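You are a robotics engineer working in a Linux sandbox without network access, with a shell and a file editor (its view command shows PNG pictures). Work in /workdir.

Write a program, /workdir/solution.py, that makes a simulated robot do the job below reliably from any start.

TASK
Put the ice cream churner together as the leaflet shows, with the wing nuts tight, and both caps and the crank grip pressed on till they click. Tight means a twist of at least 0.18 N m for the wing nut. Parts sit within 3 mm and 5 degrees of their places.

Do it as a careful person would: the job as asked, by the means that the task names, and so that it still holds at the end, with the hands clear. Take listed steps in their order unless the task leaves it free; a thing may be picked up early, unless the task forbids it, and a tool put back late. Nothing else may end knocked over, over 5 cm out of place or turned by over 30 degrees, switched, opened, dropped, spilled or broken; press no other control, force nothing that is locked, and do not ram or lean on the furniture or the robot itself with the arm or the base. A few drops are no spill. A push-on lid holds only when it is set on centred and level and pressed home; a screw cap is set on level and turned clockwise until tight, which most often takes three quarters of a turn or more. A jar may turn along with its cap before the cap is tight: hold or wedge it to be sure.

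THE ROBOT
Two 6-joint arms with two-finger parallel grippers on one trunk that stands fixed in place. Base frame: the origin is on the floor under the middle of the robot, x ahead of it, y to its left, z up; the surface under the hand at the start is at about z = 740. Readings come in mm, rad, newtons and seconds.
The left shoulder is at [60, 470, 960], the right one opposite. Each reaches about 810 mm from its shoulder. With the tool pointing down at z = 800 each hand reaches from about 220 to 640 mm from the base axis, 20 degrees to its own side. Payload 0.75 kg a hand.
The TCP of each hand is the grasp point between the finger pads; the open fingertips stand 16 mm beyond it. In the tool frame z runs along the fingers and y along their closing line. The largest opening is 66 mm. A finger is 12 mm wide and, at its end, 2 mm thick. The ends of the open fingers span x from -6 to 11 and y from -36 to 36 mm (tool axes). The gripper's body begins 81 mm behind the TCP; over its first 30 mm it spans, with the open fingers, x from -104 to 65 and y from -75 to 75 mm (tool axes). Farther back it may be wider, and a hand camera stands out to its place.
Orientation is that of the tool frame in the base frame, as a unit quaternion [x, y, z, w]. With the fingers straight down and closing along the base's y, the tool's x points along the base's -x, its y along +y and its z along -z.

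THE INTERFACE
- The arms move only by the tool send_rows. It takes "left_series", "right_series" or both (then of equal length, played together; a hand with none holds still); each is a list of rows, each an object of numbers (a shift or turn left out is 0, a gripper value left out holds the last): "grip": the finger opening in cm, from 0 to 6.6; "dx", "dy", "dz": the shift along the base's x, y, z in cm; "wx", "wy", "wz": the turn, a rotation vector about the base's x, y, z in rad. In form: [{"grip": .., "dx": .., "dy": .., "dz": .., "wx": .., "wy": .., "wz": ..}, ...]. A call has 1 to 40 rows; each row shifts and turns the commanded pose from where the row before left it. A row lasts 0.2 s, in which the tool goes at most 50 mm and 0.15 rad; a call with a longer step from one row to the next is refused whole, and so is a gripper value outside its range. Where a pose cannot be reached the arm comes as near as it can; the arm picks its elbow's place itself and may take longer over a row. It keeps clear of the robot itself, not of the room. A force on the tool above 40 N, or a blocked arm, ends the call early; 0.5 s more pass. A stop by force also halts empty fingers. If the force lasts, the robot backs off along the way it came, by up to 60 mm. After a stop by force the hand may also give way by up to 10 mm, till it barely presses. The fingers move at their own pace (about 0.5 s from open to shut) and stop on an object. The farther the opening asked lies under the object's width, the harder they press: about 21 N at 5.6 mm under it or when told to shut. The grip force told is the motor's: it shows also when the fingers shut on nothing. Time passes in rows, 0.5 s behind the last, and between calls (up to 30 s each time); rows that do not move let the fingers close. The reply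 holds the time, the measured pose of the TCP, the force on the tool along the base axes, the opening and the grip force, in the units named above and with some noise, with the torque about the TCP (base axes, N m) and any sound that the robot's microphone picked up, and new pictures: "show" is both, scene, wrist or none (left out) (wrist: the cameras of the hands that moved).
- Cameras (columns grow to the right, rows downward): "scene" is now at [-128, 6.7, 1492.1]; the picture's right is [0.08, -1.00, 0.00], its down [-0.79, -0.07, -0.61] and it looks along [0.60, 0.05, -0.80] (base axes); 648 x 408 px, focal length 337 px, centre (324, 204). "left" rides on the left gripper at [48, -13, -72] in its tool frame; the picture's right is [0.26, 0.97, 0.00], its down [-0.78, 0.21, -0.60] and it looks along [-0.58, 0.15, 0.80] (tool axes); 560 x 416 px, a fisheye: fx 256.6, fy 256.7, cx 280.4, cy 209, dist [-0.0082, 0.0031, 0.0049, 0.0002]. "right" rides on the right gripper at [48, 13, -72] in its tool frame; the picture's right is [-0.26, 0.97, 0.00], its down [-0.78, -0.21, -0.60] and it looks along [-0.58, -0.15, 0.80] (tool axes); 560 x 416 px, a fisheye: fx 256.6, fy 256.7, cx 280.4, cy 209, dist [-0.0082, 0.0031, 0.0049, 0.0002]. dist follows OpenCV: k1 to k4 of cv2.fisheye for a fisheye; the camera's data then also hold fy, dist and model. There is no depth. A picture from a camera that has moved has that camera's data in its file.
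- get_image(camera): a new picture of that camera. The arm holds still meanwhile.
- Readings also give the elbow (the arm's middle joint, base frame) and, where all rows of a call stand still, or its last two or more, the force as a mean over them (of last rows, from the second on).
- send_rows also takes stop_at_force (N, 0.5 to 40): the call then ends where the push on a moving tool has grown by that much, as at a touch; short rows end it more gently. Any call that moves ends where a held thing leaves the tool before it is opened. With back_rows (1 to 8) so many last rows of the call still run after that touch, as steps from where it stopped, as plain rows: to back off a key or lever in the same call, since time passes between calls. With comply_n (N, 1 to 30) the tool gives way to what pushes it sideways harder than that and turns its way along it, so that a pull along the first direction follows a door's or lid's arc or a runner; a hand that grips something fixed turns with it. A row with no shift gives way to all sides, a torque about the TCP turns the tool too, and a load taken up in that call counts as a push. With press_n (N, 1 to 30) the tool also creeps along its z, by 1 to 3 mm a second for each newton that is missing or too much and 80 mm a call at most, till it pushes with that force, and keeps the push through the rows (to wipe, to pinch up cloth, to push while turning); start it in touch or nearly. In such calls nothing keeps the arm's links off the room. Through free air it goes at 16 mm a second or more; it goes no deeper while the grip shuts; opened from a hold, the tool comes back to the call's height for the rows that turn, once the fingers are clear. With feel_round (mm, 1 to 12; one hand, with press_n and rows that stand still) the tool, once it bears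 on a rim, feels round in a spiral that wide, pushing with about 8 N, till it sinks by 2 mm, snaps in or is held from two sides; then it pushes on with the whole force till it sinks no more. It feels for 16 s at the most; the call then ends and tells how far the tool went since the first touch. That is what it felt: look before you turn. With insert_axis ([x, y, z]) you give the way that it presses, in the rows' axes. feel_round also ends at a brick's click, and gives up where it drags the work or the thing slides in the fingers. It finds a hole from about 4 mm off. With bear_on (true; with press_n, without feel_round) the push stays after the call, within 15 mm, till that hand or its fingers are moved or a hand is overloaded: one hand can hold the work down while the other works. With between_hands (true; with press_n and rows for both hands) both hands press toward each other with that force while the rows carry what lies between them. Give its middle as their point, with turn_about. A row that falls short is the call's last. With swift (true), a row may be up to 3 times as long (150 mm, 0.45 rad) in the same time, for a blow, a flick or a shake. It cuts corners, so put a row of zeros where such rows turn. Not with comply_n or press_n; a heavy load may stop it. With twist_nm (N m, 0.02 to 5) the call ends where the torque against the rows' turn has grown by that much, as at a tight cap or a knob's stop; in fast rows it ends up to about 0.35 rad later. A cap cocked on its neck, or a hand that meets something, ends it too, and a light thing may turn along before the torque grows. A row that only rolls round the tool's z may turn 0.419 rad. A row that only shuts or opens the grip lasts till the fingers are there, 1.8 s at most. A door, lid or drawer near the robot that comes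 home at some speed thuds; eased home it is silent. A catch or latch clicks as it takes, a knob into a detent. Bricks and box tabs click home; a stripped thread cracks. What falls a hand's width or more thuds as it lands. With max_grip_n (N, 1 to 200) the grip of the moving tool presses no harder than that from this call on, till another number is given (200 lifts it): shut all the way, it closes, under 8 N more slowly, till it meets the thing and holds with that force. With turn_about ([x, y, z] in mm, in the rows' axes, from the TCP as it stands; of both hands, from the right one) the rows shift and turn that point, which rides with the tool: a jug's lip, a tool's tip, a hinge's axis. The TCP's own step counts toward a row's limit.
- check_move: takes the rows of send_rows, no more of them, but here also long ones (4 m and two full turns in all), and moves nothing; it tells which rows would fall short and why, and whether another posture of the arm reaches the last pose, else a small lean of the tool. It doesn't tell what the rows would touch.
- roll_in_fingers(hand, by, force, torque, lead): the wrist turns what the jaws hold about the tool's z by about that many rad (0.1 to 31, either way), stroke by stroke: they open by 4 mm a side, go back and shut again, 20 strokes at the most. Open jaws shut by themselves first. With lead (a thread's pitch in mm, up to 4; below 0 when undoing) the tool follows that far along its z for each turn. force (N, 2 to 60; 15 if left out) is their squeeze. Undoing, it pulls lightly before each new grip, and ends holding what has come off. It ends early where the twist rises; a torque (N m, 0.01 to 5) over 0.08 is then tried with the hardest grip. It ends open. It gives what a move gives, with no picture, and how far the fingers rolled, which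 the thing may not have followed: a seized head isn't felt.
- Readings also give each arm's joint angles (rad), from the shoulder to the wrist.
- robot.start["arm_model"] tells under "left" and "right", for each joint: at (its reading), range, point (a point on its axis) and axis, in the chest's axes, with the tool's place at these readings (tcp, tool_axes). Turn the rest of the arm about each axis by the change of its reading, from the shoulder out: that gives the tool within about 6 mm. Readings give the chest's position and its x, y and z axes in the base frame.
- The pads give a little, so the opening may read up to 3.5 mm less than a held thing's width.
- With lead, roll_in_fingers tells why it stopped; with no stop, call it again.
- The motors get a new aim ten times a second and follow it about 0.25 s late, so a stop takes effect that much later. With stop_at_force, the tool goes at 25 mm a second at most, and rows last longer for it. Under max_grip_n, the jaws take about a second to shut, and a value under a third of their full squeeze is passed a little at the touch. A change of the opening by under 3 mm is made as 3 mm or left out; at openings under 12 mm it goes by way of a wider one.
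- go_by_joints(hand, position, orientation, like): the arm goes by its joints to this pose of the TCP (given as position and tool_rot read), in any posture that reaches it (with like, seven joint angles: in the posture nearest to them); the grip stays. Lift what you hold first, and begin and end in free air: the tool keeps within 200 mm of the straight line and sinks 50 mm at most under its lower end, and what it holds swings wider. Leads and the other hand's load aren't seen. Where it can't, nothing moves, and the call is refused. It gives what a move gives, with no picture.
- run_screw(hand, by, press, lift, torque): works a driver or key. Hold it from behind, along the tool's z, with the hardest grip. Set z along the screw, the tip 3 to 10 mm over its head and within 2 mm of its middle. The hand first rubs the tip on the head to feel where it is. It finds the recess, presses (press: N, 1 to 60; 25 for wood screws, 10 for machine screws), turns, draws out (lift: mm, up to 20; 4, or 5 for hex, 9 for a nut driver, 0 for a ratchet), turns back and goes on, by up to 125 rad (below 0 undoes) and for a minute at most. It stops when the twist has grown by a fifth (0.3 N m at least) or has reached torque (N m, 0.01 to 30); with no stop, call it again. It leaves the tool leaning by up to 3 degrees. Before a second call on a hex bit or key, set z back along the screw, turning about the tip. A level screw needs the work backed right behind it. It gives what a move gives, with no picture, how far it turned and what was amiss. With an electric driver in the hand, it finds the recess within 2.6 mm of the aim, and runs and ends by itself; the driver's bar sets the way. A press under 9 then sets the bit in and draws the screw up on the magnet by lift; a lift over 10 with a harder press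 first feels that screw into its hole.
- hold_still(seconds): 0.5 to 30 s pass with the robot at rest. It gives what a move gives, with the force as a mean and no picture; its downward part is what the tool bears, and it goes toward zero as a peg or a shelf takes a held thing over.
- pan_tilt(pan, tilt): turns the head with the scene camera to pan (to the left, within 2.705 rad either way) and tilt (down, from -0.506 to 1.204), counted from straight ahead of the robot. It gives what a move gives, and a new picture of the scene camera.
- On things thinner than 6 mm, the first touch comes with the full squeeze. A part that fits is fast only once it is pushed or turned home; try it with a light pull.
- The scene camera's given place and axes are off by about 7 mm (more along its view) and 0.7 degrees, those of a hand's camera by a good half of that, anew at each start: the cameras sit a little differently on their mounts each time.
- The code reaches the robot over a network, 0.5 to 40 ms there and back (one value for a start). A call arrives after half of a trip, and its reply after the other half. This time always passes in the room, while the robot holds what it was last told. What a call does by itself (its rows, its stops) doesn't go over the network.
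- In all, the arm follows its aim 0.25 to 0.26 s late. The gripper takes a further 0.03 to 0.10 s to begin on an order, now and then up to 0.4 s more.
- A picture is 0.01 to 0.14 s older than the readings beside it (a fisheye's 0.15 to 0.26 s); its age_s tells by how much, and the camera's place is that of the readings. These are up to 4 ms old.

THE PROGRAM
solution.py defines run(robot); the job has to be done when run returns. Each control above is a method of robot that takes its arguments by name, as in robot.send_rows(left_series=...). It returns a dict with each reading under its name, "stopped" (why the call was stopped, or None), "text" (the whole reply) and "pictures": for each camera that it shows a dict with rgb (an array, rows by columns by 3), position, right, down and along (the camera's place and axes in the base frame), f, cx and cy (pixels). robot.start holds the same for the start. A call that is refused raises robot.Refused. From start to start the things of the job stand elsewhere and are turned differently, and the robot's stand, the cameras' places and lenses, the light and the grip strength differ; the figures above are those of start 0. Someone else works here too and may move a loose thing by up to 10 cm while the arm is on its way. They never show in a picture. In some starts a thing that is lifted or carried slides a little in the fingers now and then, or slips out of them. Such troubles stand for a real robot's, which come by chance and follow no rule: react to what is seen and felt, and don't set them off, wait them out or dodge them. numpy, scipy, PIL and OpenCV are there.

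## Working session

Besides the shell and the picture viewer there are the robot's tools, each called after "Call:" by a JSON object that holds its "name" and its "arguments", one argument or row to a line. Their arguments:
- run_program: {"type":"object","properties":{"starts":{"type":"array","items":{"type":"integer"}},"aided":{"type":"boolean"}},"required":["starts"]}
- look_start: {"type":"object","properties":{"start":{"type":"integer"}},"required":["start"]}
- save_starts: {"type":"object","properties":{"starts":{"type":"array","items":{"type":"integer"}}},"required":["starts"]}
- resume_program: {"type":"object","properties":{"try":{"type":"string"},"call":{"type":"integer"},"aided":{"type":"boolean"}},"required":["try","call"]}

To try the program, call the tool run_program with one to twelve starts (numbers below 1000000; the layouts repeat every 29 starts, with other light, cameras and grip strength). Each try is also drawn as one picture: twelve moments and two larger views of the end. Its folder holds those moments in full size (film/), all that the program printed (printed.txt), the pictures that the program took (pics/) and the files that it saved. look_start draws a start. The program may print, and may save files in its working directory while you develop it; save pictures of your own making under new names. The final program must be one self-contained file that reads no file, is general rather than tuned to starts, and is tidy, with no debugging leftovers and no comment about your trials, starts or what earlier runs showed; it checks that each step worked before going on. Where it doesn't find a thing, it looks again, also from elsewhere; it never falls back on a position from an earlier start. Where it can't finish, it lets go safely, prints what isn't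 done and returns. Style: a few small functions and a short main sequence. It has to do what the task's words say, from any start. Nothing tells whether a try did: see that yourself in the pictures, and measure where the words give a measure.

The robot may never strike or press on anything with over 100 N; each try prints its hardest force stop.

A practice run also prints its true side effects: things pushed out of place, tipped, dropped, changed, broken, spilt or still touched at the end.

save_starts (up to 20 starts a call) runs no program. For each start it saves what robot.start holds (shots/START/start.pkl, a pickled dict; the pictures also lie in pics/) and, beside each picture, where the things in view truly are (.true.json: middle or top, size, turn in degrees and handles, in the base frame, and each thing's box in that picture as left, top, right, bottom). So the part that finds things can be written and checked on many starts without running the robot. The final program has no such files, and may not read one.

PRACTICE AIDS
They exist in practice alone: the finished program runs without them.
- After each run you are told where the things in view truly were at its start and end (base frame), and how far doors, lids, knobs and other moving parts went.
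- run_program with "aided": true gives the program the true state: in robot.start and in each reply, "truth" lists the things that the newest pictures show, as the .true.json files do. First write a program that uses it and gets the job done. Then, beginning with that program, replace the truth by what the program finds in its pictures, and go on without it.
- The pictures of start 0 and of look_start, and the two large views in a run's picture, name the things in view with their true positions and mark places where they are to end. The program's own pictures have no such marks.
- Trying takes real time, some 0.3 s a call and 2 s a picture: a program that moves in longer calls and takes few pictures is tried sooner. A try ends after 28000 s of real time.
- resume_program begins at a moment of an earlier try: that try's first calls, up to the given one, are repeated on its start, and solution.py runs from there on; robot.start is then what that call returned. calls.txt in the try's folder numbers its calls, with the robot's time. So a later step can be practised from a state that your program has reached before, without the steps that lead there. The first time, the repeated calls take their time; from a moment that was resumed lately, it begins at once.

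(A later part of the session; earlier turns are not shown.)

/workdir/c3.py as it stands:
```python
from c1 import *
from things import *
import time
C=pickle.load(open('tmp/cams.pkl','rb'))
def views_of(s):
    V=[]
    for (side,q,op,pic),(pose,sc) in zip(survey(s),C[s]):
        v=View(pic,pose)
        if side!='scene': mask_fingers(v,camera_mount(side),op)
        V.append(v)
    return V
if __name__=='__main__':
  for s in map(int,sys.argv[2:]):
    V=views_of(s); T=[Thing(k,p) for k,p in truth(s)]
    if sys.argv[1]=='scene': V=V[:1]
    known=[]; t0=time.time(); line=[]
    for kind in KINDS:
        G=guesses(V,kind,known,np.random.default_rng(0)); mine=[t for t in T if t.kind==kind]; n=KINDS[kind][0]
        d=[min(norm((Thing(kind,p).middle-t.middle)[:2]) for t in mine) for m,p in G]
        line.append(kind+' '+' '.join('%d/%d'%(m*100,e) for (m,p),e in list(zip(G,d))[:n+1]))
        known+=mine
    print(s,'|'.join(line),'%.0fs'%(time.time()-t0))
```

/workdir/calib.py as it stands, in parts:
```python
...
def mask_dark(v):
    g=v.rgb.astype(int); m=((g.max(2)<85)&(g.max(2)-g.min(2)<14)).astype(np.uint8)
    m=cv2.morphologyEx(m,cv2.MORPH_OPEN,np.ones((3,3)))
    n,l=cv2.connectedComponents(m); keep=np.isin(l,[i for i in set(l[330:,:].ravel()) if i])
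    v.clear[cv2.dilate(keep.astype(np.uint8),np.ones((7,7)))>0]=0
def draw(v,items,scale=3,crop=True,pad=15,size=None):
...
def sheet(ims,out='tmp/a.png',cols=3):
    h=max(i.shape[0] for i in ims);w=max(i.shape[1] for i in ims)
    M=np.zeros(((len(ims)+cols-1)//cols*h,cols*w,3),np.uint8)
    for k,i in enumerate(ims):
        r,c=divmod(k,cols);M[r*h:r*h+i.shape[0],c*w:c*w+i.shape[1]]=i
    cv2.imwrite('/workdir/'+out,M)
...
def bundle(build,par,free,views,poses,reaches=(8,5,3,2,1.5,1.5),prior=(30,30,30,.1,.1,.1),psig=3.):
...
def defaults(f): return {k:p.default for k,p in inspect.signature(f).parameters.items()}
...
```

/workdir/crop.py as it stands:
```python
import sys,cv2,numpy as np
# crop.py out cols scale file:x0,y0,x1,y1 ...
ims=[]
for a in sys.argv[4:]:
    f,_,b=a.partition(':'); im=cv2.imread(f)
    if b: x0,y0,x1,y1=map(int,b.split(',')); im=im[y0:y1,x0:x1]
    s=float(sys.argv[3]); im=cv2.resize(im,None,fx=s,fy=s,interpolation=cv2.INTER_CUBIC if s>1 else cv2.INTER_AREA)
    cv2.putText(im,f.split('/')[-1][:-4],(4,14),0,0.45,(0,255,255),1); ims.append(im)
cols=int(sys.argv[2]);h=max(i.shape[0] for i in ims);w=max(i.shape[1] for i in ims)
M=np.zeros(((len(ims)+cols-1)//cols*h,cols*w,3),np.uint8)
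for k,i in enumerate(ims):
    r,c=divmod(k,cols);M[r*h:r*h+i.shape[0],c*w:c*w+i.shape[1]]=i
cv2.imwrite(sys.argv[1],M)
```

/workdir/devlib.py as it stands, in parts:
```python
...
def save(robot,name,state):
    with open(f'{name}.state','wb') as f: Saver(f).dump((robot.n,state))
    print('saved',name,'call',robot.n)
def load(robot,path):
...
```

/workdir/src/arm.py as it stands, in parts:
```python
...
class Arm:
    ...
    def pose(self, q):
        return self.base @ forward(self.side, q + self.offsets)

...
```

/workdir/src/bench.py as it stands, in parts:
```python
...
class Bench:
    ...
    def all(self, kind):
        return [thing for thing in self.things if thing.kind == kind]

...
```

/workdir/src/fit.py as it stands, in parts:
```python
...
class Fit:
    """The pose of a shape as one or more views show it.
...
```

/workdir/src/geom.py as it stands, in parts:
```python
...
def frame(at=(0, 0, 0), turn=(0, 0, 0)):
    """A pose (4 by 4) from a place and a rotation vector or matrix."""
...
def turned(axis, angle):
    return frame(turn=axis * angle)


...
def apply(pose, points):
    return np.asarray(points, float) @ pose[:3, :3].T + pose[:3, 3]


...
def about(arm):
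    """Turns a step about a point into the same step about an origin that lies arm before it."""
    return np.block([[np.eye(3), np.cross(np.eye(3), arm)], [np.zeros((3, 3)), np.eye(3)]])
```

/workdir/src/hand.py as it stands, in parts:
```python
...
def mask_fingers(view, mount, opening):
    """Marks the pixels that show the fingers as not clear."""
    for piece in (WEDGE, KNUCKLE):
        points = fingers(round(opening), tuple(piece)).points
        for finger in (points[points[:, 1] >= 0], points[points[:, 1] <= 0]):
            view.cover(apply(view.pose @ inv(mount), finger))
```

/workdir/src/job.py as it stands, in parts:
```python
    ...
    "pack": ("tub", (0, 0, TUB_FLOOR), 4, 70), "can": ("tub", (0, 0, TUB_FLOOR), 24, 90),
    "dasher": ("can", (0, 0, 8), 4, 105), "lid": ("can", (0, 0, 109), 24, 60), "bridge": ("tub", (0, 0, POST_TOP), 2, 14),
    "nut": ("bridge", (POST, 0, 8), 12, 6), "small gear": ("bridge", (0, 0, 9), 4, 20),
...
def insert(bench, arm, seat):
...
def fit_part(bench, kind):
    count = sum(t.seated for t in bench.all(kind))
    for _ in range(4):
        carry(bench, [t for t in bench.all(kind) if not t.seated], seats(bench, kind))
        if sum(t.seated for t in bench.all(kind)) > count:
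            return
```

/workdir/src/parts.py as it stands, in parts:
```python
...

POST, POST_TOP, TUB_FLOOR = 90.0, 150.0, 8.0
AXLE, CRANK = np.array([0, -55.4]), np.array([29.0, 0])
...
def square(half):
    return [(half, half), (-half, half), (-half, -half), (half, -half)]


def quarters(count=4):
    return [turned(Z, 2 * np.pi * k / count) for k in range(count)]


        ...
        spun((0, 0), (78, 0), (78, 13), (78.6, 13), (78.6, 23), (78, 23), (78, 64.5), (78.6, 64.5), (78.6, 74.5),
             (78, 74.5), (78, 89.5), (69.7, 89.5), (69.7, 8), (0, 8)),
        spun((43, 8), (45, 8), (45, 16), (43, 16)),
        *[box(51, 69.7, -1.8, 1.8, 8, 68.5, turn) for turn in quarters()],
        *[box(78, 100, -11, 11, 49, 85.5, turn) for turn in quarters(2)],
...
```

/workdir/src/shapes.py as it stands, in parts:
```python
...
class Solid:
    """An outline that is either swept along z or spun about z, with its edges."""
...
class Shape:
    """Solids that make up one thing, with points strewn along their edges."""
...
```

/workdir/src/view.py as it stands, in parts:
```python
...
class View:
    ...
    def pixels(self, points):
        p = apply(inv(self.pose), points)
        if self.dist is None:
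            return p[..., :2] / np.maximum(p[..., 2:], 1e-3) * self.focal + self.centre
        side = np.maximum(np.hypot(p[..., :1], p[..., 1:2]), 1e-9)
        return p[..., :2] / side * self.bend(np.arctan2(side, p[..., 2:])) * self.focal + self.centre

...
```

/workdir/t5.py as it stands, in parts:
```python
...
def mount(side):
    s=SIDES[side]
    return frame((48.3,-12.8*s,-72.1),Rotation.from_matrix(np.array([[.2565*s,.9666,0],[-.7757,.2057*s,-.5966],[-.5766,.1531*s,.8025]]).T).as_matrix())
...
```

View /workdir/tmp/a.png

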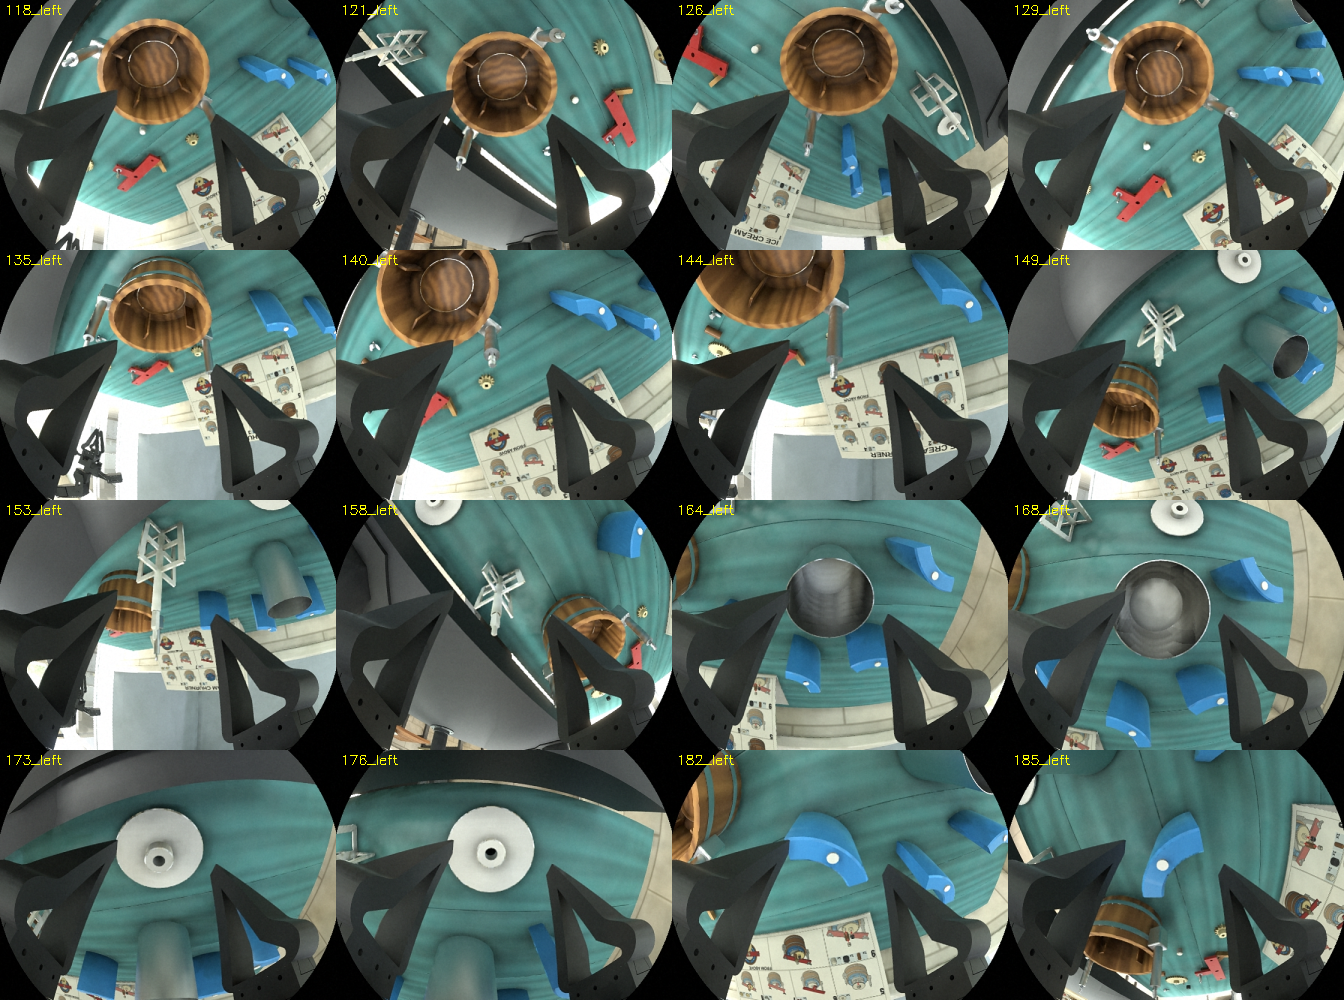

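```bash
cd /workdir && sed -i 's/POST, POST_TOP, TUB_FLOOR = 90.0, 150.0, 8.0/POST, POST_TOP, TUB_FLOOR = 90.0, 150.0, 11.7/; s/(69.7, 8), (0, 8))/(69.7, TUB_FLOOR), (0, TUB_FLOOR))/; s/spun((43, 8), (45, 8), (45, 16), (43, 16))/spun((43, TUB_FLOOR), (45, TUB_FLOOR), (45, 18), (43, 18))/; s/box(51, 69.7, -1.8, 1.8, 8, 68.5, turn)/box(51, 69.7, -1.8, 1.8, TUB_FLOOR, 68.5, turn)/' src/parts.py
sed -i 's/"dasher": ("can", (0, 0, 8), 4, 105)/"dasher": ("can", (0, 0, 3), 4, 112)/' src/job.py
cat >> devlib.py <<'E'
def truth(robot,*names):
    r=robot.get_image(camera='scene')
    for t in r['truth']['things'] if isinstance(r['truth'],dict) else r['truth']:
        if any(n in t['name'] for n in names): print('TRUE',{k:t[k] for k in t if k not in('box','size')})
E
cat > solution.py <<'E'
import sys; sys.path.insert(0,'/workdir')
from devlib import *
from job import *
def run(robot):
    robot,bench=load(robot,'018_start5/can4')
    can=bench.all('can')[0]; can.pose[2,3]=TABLE+TUB_FLOOR
    for kind in ['dasher','lid','bridge']:
        fit_part(bench,kind); save(robot,kind,bench)
        print(bench.all(kind)[0].pose[:3,3])
E
```

```text
(no output)
```

Call:
{"name": "resume_program", "arguments": {
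  "try": "018_start5",
  "call": 184
}}

```text
start 5: the program ran to its end; ended at 645 s after 83 calls; force stops 2, the hardest at 47 N; side effects: none; picture: runs/019_start5/film.png
truly, at the start (base frame, mm): churn tub middle [325.0, 117.0, 823.0], turned -166.0 degrees; cold pack middle [513.0, 512.0, 789.0], turned -180.0 degrees; cold pack middle [361.0, 560.0, 789.0], turned -32.0 degrees; cold pack middle [556.0, 394.0, 789.0], turned 128.0 degrees; cold pack middle [467.0, 275.0, 789.0], turned 129.0 degrees; churn can middle [395.0, 439.0, 797.0], turned 8.0 degrees; churn dasher middle [246.0, 289.0, 826.0], turned 177.0 degrees; churn lid middle [240.0, 470.0, 753.0], turned -116.0 degrees; churn bridge middle [472.0, -157.0, 773.0], turned -83.0 degrees; small gear middle [521.0, 47.0, 750.0], turned 56.0 degrees; large gear middle [345.0, -238.0, 754.0], turned -1.0 degrees; wing nut middle [265.0, -362.0, 746.0], turned 109.0 degrees; wing nut middle [290.0, -91.0, 746.0], turned 53.0 degrees; white shaft cap middle [411.0, -12.0, 748.0], turned -27.0 degrees; black axle cap middle [371.0, -340.0, 748.0], turned 75.0 degrees; wooden crank grip middle [304.0, -150.0, 749.0], turned -178.0 degrees
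truly, at the end (base frame, mm): churn tub middle [273.0, 41.0, 823.0], turned -163.0 degrees; cold pack middle [297.0, 86.0, 801.0], turned 62.0 degrees; cold pack middle [318.0, 16.0, 801.0], turned -29.0 degrees; cold pack middle [251.0, -5.0, 801.0], turned -117.0 degrees; cold pack middle [228.0, 64.0, 801.0], turned 153.0 degrees; churn can middle [273.0, 41.0, 809.0], turned 121.0 degrees; churn dasher middle [248.0, -2.0, 902.0], turned -47.0 degrees; churn lid middle [335.0, 186.0, 753.0], turned 13.0 degrees; churn bridge middle [277.0, 37.0, 937.0], turned 6.0 degrees; small gear middle [521.0, 47.0, 750.0], turned 56.0 degrees; large gear middle [345.0, -238.0, 754.0], turned -1.0 degrees; wing nut middle [265.0, -362.0, 746.0], turned 109.0 degrees; wing nut middle [290.0, -91.0, 746.0], turned 53.0 degrees; white shaft cap middle [411.0, -12.0, 748.0], turned -27.0 degrees; black axle cap middle [371.0, -340.0, 748.0], turned 75.0 degrees; wooden crank grip middle [304.0, -150.0, 749.0], turned -178.0 degrees
carry dasher left 0.31 [242.21 292.49 826.  ]
  see dasher 0.42 [ 0.08 -0.31 -0.29 -0.01 -0.    0.38]
  shut 8.5 10 [ 0.68  0.01 -0.31] None
  hold 0.49 [-1.78 -0.5  -4.3  -0.5   1.28  0.51]
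  hold 0.47 [ 0.35 -0.45 -1.86  0.03  0.01 -0.11]
  hold 0.48 [-0.2  -0.53 -1.29 -0.05  0.25  0.38]
  see can 0.61 [ 1.15  1.76 -0.47 -0.   -0.04  0.  ]
  hold 0.52 [-0.14  0.46  0.77  0.2   0.11 -0.16]
  over [-0.08  0.7  -0.03] None
  in [ 10.61 -19.37  53.97] stopped in row 19 (left hand): the force on the tool passed its limit at 44 N (the readings are from after the stop); the commanded pose is now the measured one [-0.4, 0.0, 3.0]
  hold 0.22 [-1.86  0.38  1.64 -0.13  1.29  5.55]
  see dasher 0.29 [ 0.3  -3.05  0.   -0.01 -0.01  1.66]
saved dasher call 211
[270.92  44.54 754.23]
carry lid left 0.44 [236.37 473.21 753.  ]
  see lid 0.72 [ 1.44  0.31 -0.13  0.02 -0.02 -0.  ]
  shut 24.5 25.4 [ 2.79 -1.1   4.97] None
  hold 0.7 [ 0.1  -0.41 -0.33  0.07  0.13  1.33]
  hold 0.72 [ 0.   -0.08  0.18 -0.28  0.21 -0.18]
  hold 0.72 [ 0.05 -0.06  0.   -0.14 -0.18  0.48]
  see can 0.55 [-0.94 -0.47  0.55  0.02 -0.01  0.  ]
  hold 0.73 [ 0.01  0.03 -0.1  -0.13  0.06 -0.32]
  over [ 4.27 -5.42  0.51] None
  in [ 16.43 -10.89  49.88] stopped in row 11 (left hand): the force on the tool passed its limit at 47 N (the readings are from after the stop); the commanded pose is now the measured one [-2.7, 6.2, 1.4]
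  hold 0.65 [ -1.53  -5.18   5.59 -15.87   4.35  -0.61]
  see lid 0.36 [ 0.45  4.41  0.06  0.03  0.   -0.01]
saved lid call 241
[270.35  48.75 860.84]
carry bridge right 0.33 [ 469.14 -153.21  772.78]
  see bridge 0.79 [ 0.61  0.16 -0.08 -0.02  0.24 -0.01]
  shut 29.2 30 [0.61 0.32 1.93] None
  hold 0.7 [ 0.15  0.26  0.06  0.15 -0.41 -0.08]
  hold 0.7 [ 0.03 -0.12  0.17 -0.03 -0.05  0.01]
  see tub 0.49 [ 0.62  0.67 -0.12  0.01 -0.02  0.17]
  hold 0.73 [ 0.05 -0.    0.03  0.02 -0.01 -0.01]
  over [ 1.36  2.42 10.83] None
  in [ 0.24  4.01 16.82] None [0.4, 1.8, 29.3]
  hold 0.19 [-0.56  3.72  1.09  0.82  0.72  0.13]
  see bridge 0.17 [ 0.44 -2.6  -0.39 -2.47 -0.46  0.15]
saved bridge call 267
[270.14  45.23 890.64]
```

View /workdir/runs/019_start5/film.png

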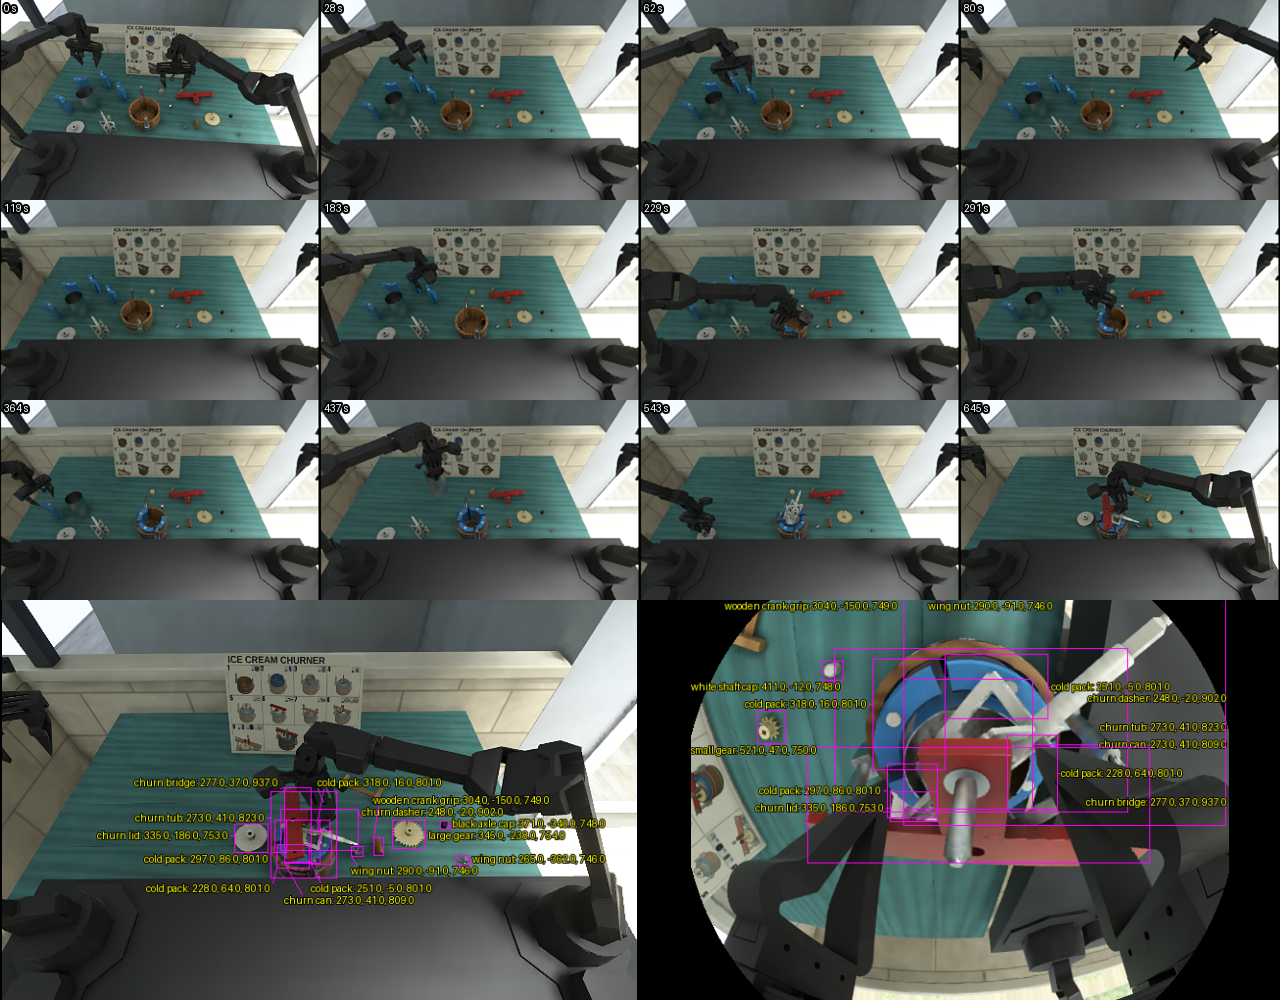

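```bash
cd /workdir; ls runs/019_start5/pics | grep png | tail -32 | tr '\n' ' '; sed -n 183,215p runs/019_start5/calls.txt | cut -c1-170
```

```text
220_left.png 223_left.png 232_left.png 234_left.png 236_left.png 238_left.png 245_left.png 249_left.png 252_left.png 262_left.png 265_left.png 267_left.png 269_left.png 277_left.png 281_left.png 287_right.png 293_right.png 295_right.png 297_right.png 305_right.png 309_right.png 183 469.5 s send_rows
184 470.3 s send_rows
185 471.9 s send_rows
186 476.4 s send_rows
187 477.1 s send_rows
188 478.6 s send_rows
189 480.2 s send_rows
190 482.3 s send_rows
191 484.4 s send_rows
192 486.6 s send_rows
193 487.7 s send_rows
194 489.4 s send_rows
195 490.1 s send_rows
196 497.7 s send_rows
197 498.4 s send_rows
198 502.5 s send_rows
199 503.2 s send_rows
200 505.4 s send_rows
201 506.1 s send_rows
202 507.5 s send_rows
203 509.6 s send_rows
204 511.8 s send_rows
205 513.9 s send_rows
206 518.1 s send_rows
207 518.9 s send_rows
208 520.2 s send_rows
209 522.2 s send_rows
210 523.3 s send_rows
211 524.0 s send_rows
212 525.8 s send_rows
213 532.4 s send_rows
214 533.1 s send_rows
215 534.4 s send_rows
```

```bash
cd /workdir && P=runs/019_start5/pics; python3 crop.py tmp/a.png 3 0.9 $P/220_left.png $P/223_left.png $P/232_left.png $P/234_left.png $P/236_left.png $P/238_left.png $P/245_left.png $P/249_left.png
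```

```text
(no output)
```

View /workdir/tmp/a.png

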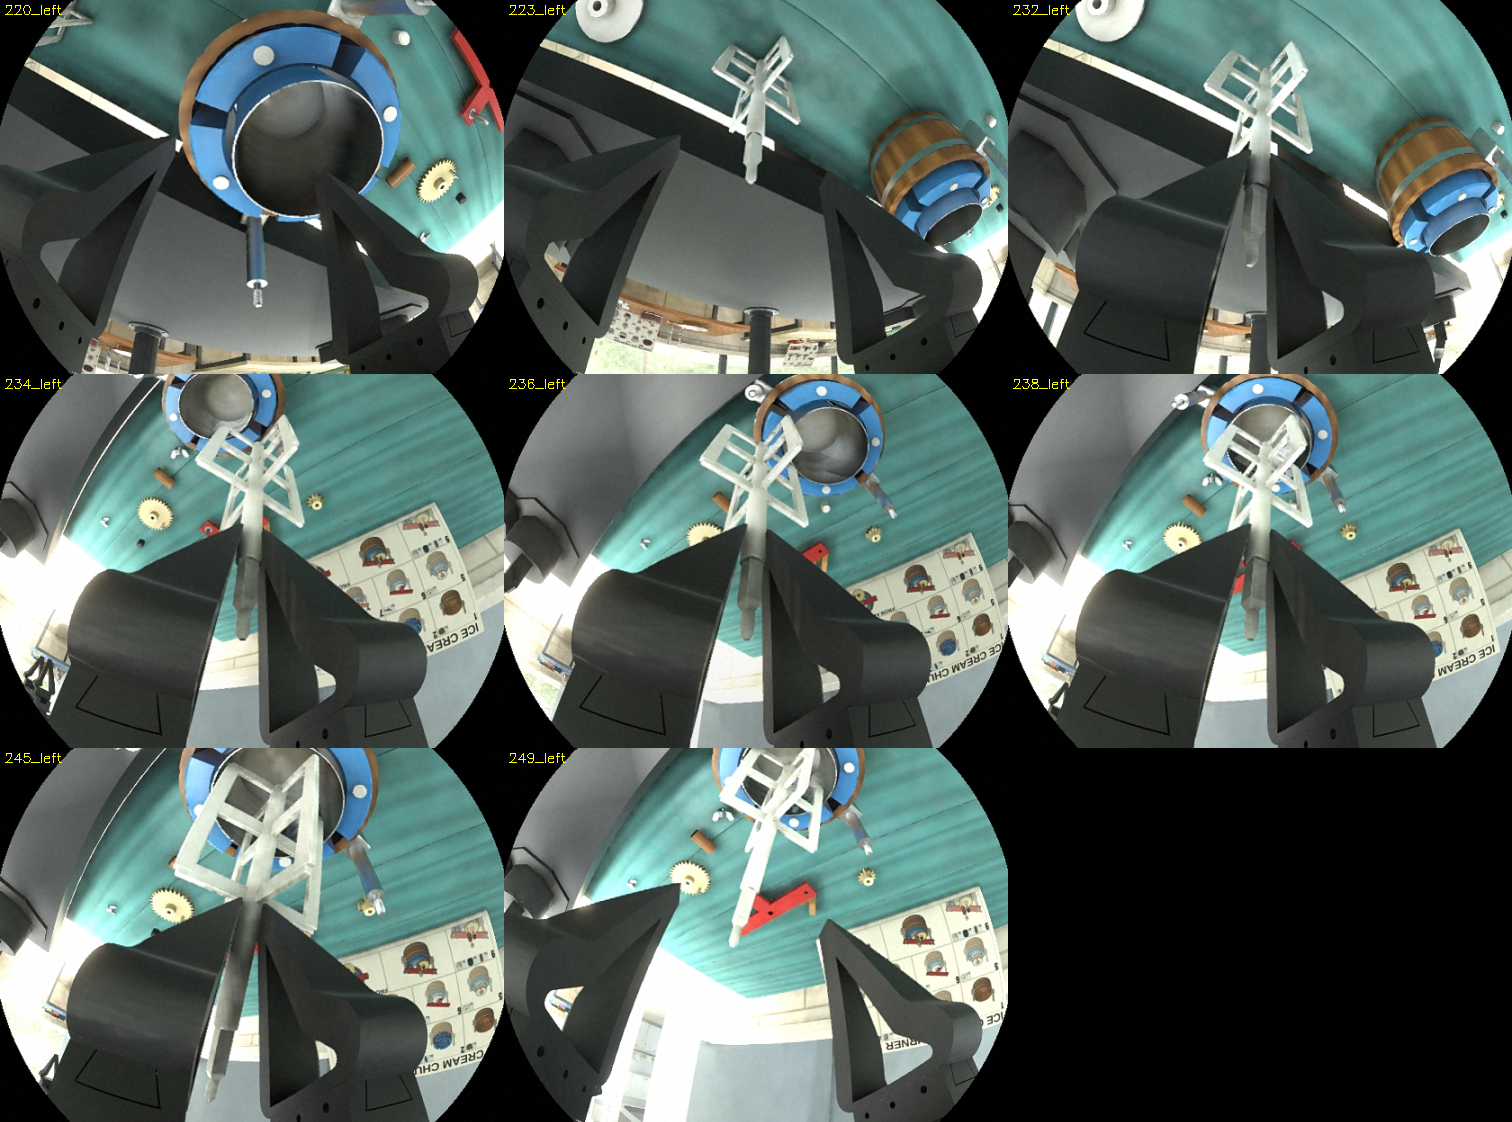

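```bash
cd /workdir && cat c10.py; cat > d1.py <<'E'
from devlib import *
from calib import draw,sheet,load as lv
from job import *
_,b=load(None,'018_start5/can4')
arm=b.arms[0]
def view(f,side='left',opening=8.5):
    v=lv(f); return v
v=lv('runs/019_start5/pics/232_left'); v.pose=arm.mount.copy(); mask_fingers(v,arm.mount,8.5)
best=None
for a in np.arange(0,1.57,.2):
    p=frame(PINCH)@turned(Y,np.pi)@turned(Z,a)@frame((0,0,-130))
    f=Fit(v,SHAPES['dasher'],p,about(PINCH-p[:3,3])@np.diag([2,1,3,.06,.1,.1]))
    if not best or f.score>best.score: best=f
print(best.score,inv(best.pose)@frame(PINCH))
sheet([draw(v,[(SHAPES['dasher'],best.pose)],size=1000)],cols=1)
E
python3 d1.py
```

```text
from c3 import *
from calib import bundle, defaults
def rest(L=61,W=30,H=14,t=12,w=8,h=8): return Shape(*[box(L-t,L,-W,W,0,H,q) for q in quarters(2)],box(t-L,L-t,-w,w,0,h))
SHAPES['rest']=rest(); KINDS['rest']=Kind(1,'wood',np.pi,4,0)
VV=[];PP=[]
for s in (0,9):
    V=views_of(s); T=[Thing(k,p) for k,p in truth(s)]; t=find(V,Table(V),'rest',T); print(t.score,t.pose[:3,3])
    for v in best_views(V,t,3): VV.append(v); PP.append(t.pose)
par,PP=bundle(rest,defaults(rest),list('LWHtwh'),VV,PP,reaches=(3,2,1.5,1.5),prior=(3,3,.3,.002,.002,.05))
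S=rest(**par); sheet([draw(v,[(S,p)],size=400) for v,p in zip(VV,PP)])
0.5078155228794784 [[ -0.34   0.94   0.05  -0.01]
 [  0.93   0.34  -0.15  -0.07]
 [ -0.15  -0.01  -0.99 134.85]
 [  0.     0.     0.     1.  ]]
```

View /workdir/tmp/a.png

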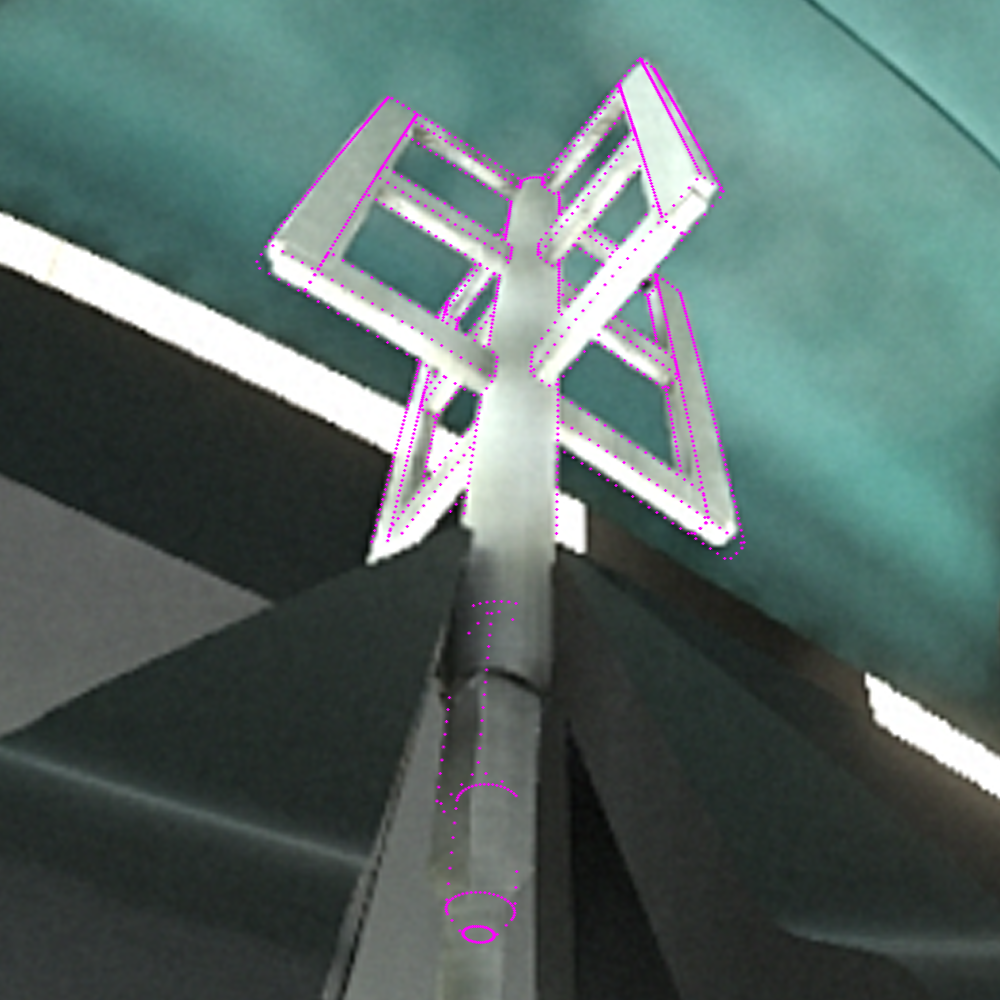

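```bash
cd /workdir && P=runs/019_start5/pics; Q=runs/008_start5/pics; python3 crop.py tmp/a.png 4 2.2 $Q/153_left.png:190,20,350,250 $P/245_left.png:180,0,370,400 $P/249_left.png:220,0,380,240  $P/309_right.png:330,0,520,200
```

```text
(no output)
```

View /workdir/tmp/a.png

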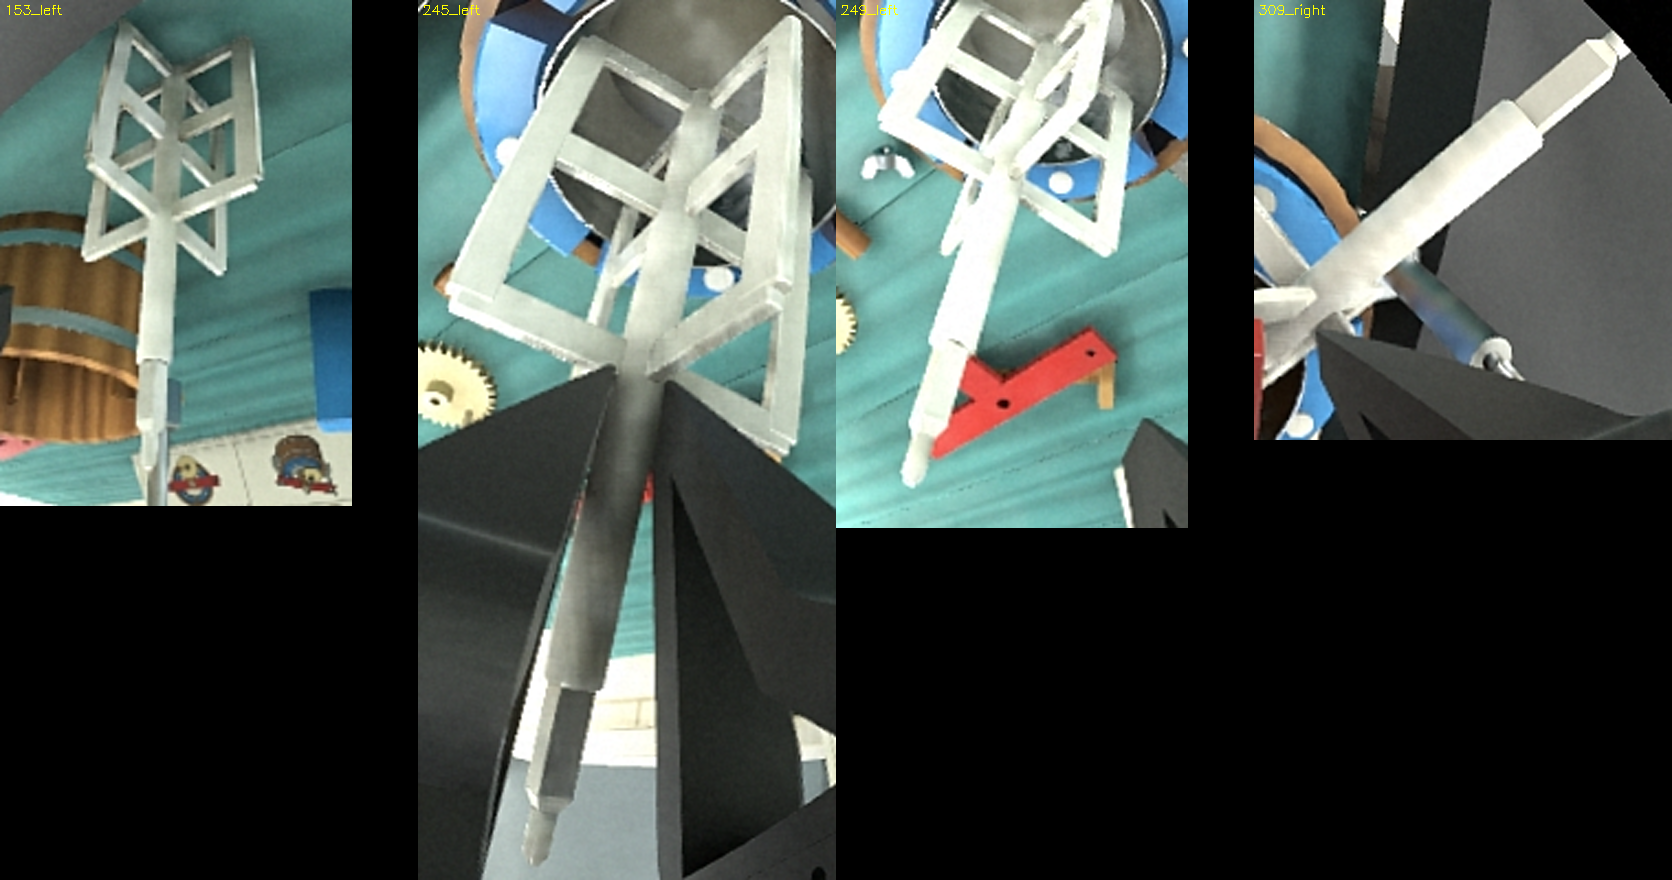

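```bash
cd /workdir && cat > d2.py <<'E'
from devlib import *
from calib import draw,sheet,load as lv,bundle,defaults,mask_dark
from job import *
from scipy.optimize import least_squares
def dasher(R=5,H1=143,S=3,H2=161,H3=163,Rp=2.2,B0=30,T=1.5,Z0=0,Z1=92,T2=2,B1=37,a0=0.5,a1=6,b0=43,b1=49,c0=86,c1=92,tp=2.5):
    return Shape(rod(R,0,H1),Solid(square(S),(H1,H2)),pin(Rp,H2,172,taper=tp),
      *[box(B0,38,-T,T,Z0,Z1,q) for q in quarters()],
      *[box(R,B1,-T2,T2,lo,hi,q) for q in quarters() for lo,hi in((a0,a1),(b0,b1),(c0,c1))])
P='runs/019_start5/pics/';Q='runs/008_start5/pics/'
def pts(x0,y0,px,L): return [((np.array(p)-(px,0))/2.2+(x0,y0),q) for p,q in L]
h=92
D={P+'245_left':pts(180,0,418,[((535,863),(0,0,172)),((450,295),(38,0,h)),((790,295),(0,38,h)),((583,38),(38,0,0)),((795,18),(0,38,0)),((790,450),(-38,0,h))]),
   Q+'153_left':pts(190,20,0,[((148,468),(0,0,172)),((88,163),(38,0,h)),((260,185),(0,38,h)),((122,22),(38,0,0)),((250,38),(0,38,0)),((222,272),(-38,0,h)),((85,260),(0,-38,h))]),
   P+'249_left':pts(220,0,836,[((910,485),(0,0,172)),((882,125),(38,0,h)),((1112,253),(-38,0,h)),((1130,95),(-38,0,0)),((945,250),(0,-38,h)),((1045,40),(0,0,0))])}
V=[];PP=[]
for f,L in D.items():
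    v=lv(f); v.pose=np.eye(4); mask_dark(v); best=None
    for m in (1,-1):
      for k in range(30):
        r=least_squares(lambda x:(v.pixels(apply(frame(x[:3],x[3:]),[np.array(q)*(1,m,1) for p,q in L]))-[p for p,q in L]).ravel(),np.r_[0,-50,200,np.random.randn(3)*1.5])
        if not best or r.cost<best.cost: best=r
    print(f,best.cost); V.append(v); PP.append(frame(best.x[:3],best.x[3:]))
for f in (P+'232_left',P+'223_left'):
    pass
par=defaults(dasher)
par,PP=bundle(dasher,par,'H1 H2 Z1 c0 c1 b0 b1 B0'.split(),V,PP,reaches=(5,4,3,2))
par,PP=bundle(dasher,par,[k for k in par if k not in('Z0','H3')],V,PP,reaches=(3,2,1.5,1.5,1.2),psig=1.5)
S=dasher(**par); sheet([draw(v,[(S,p)],size=800) for v,p in zip(V,PP)],cols=2)
pickle.dump((par,PP),open('tmp/dasher.pkl','wb'))
E
python3 d2.py
```

```text
runs/019_start5/pics/245_left 34.86410375207273
runs/008_start5/pics/153_left 26.135813766207505
runs/019_start5/pics/249_left 38.381847404534255
med res 0.33408687883566 {'H1': 140.67, 'H2': 158.82, 'Z1': 87.94, 'c0': 81.59, 'c1': 88.06, 'b0': 39.96, 'b1': 47.68, 'B0': 29.3}
med res 0.20913587611844542 {'R': 5.11, 'H1': 140.78, 'S': 3.0, 'H2': 158.77, 'Rp': 2.38, 'B0': 29.24, 'T': 1.45, 'Z1': 88.12, 'T2': 1.51, 'B1': 37.76, 'a0': -0.5, 'a1': 6.29, 'b0': 39.43, 'b1': 48.12, 'c0': 81.28, 'c1': 88.37, 'tp': 2.26}
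```

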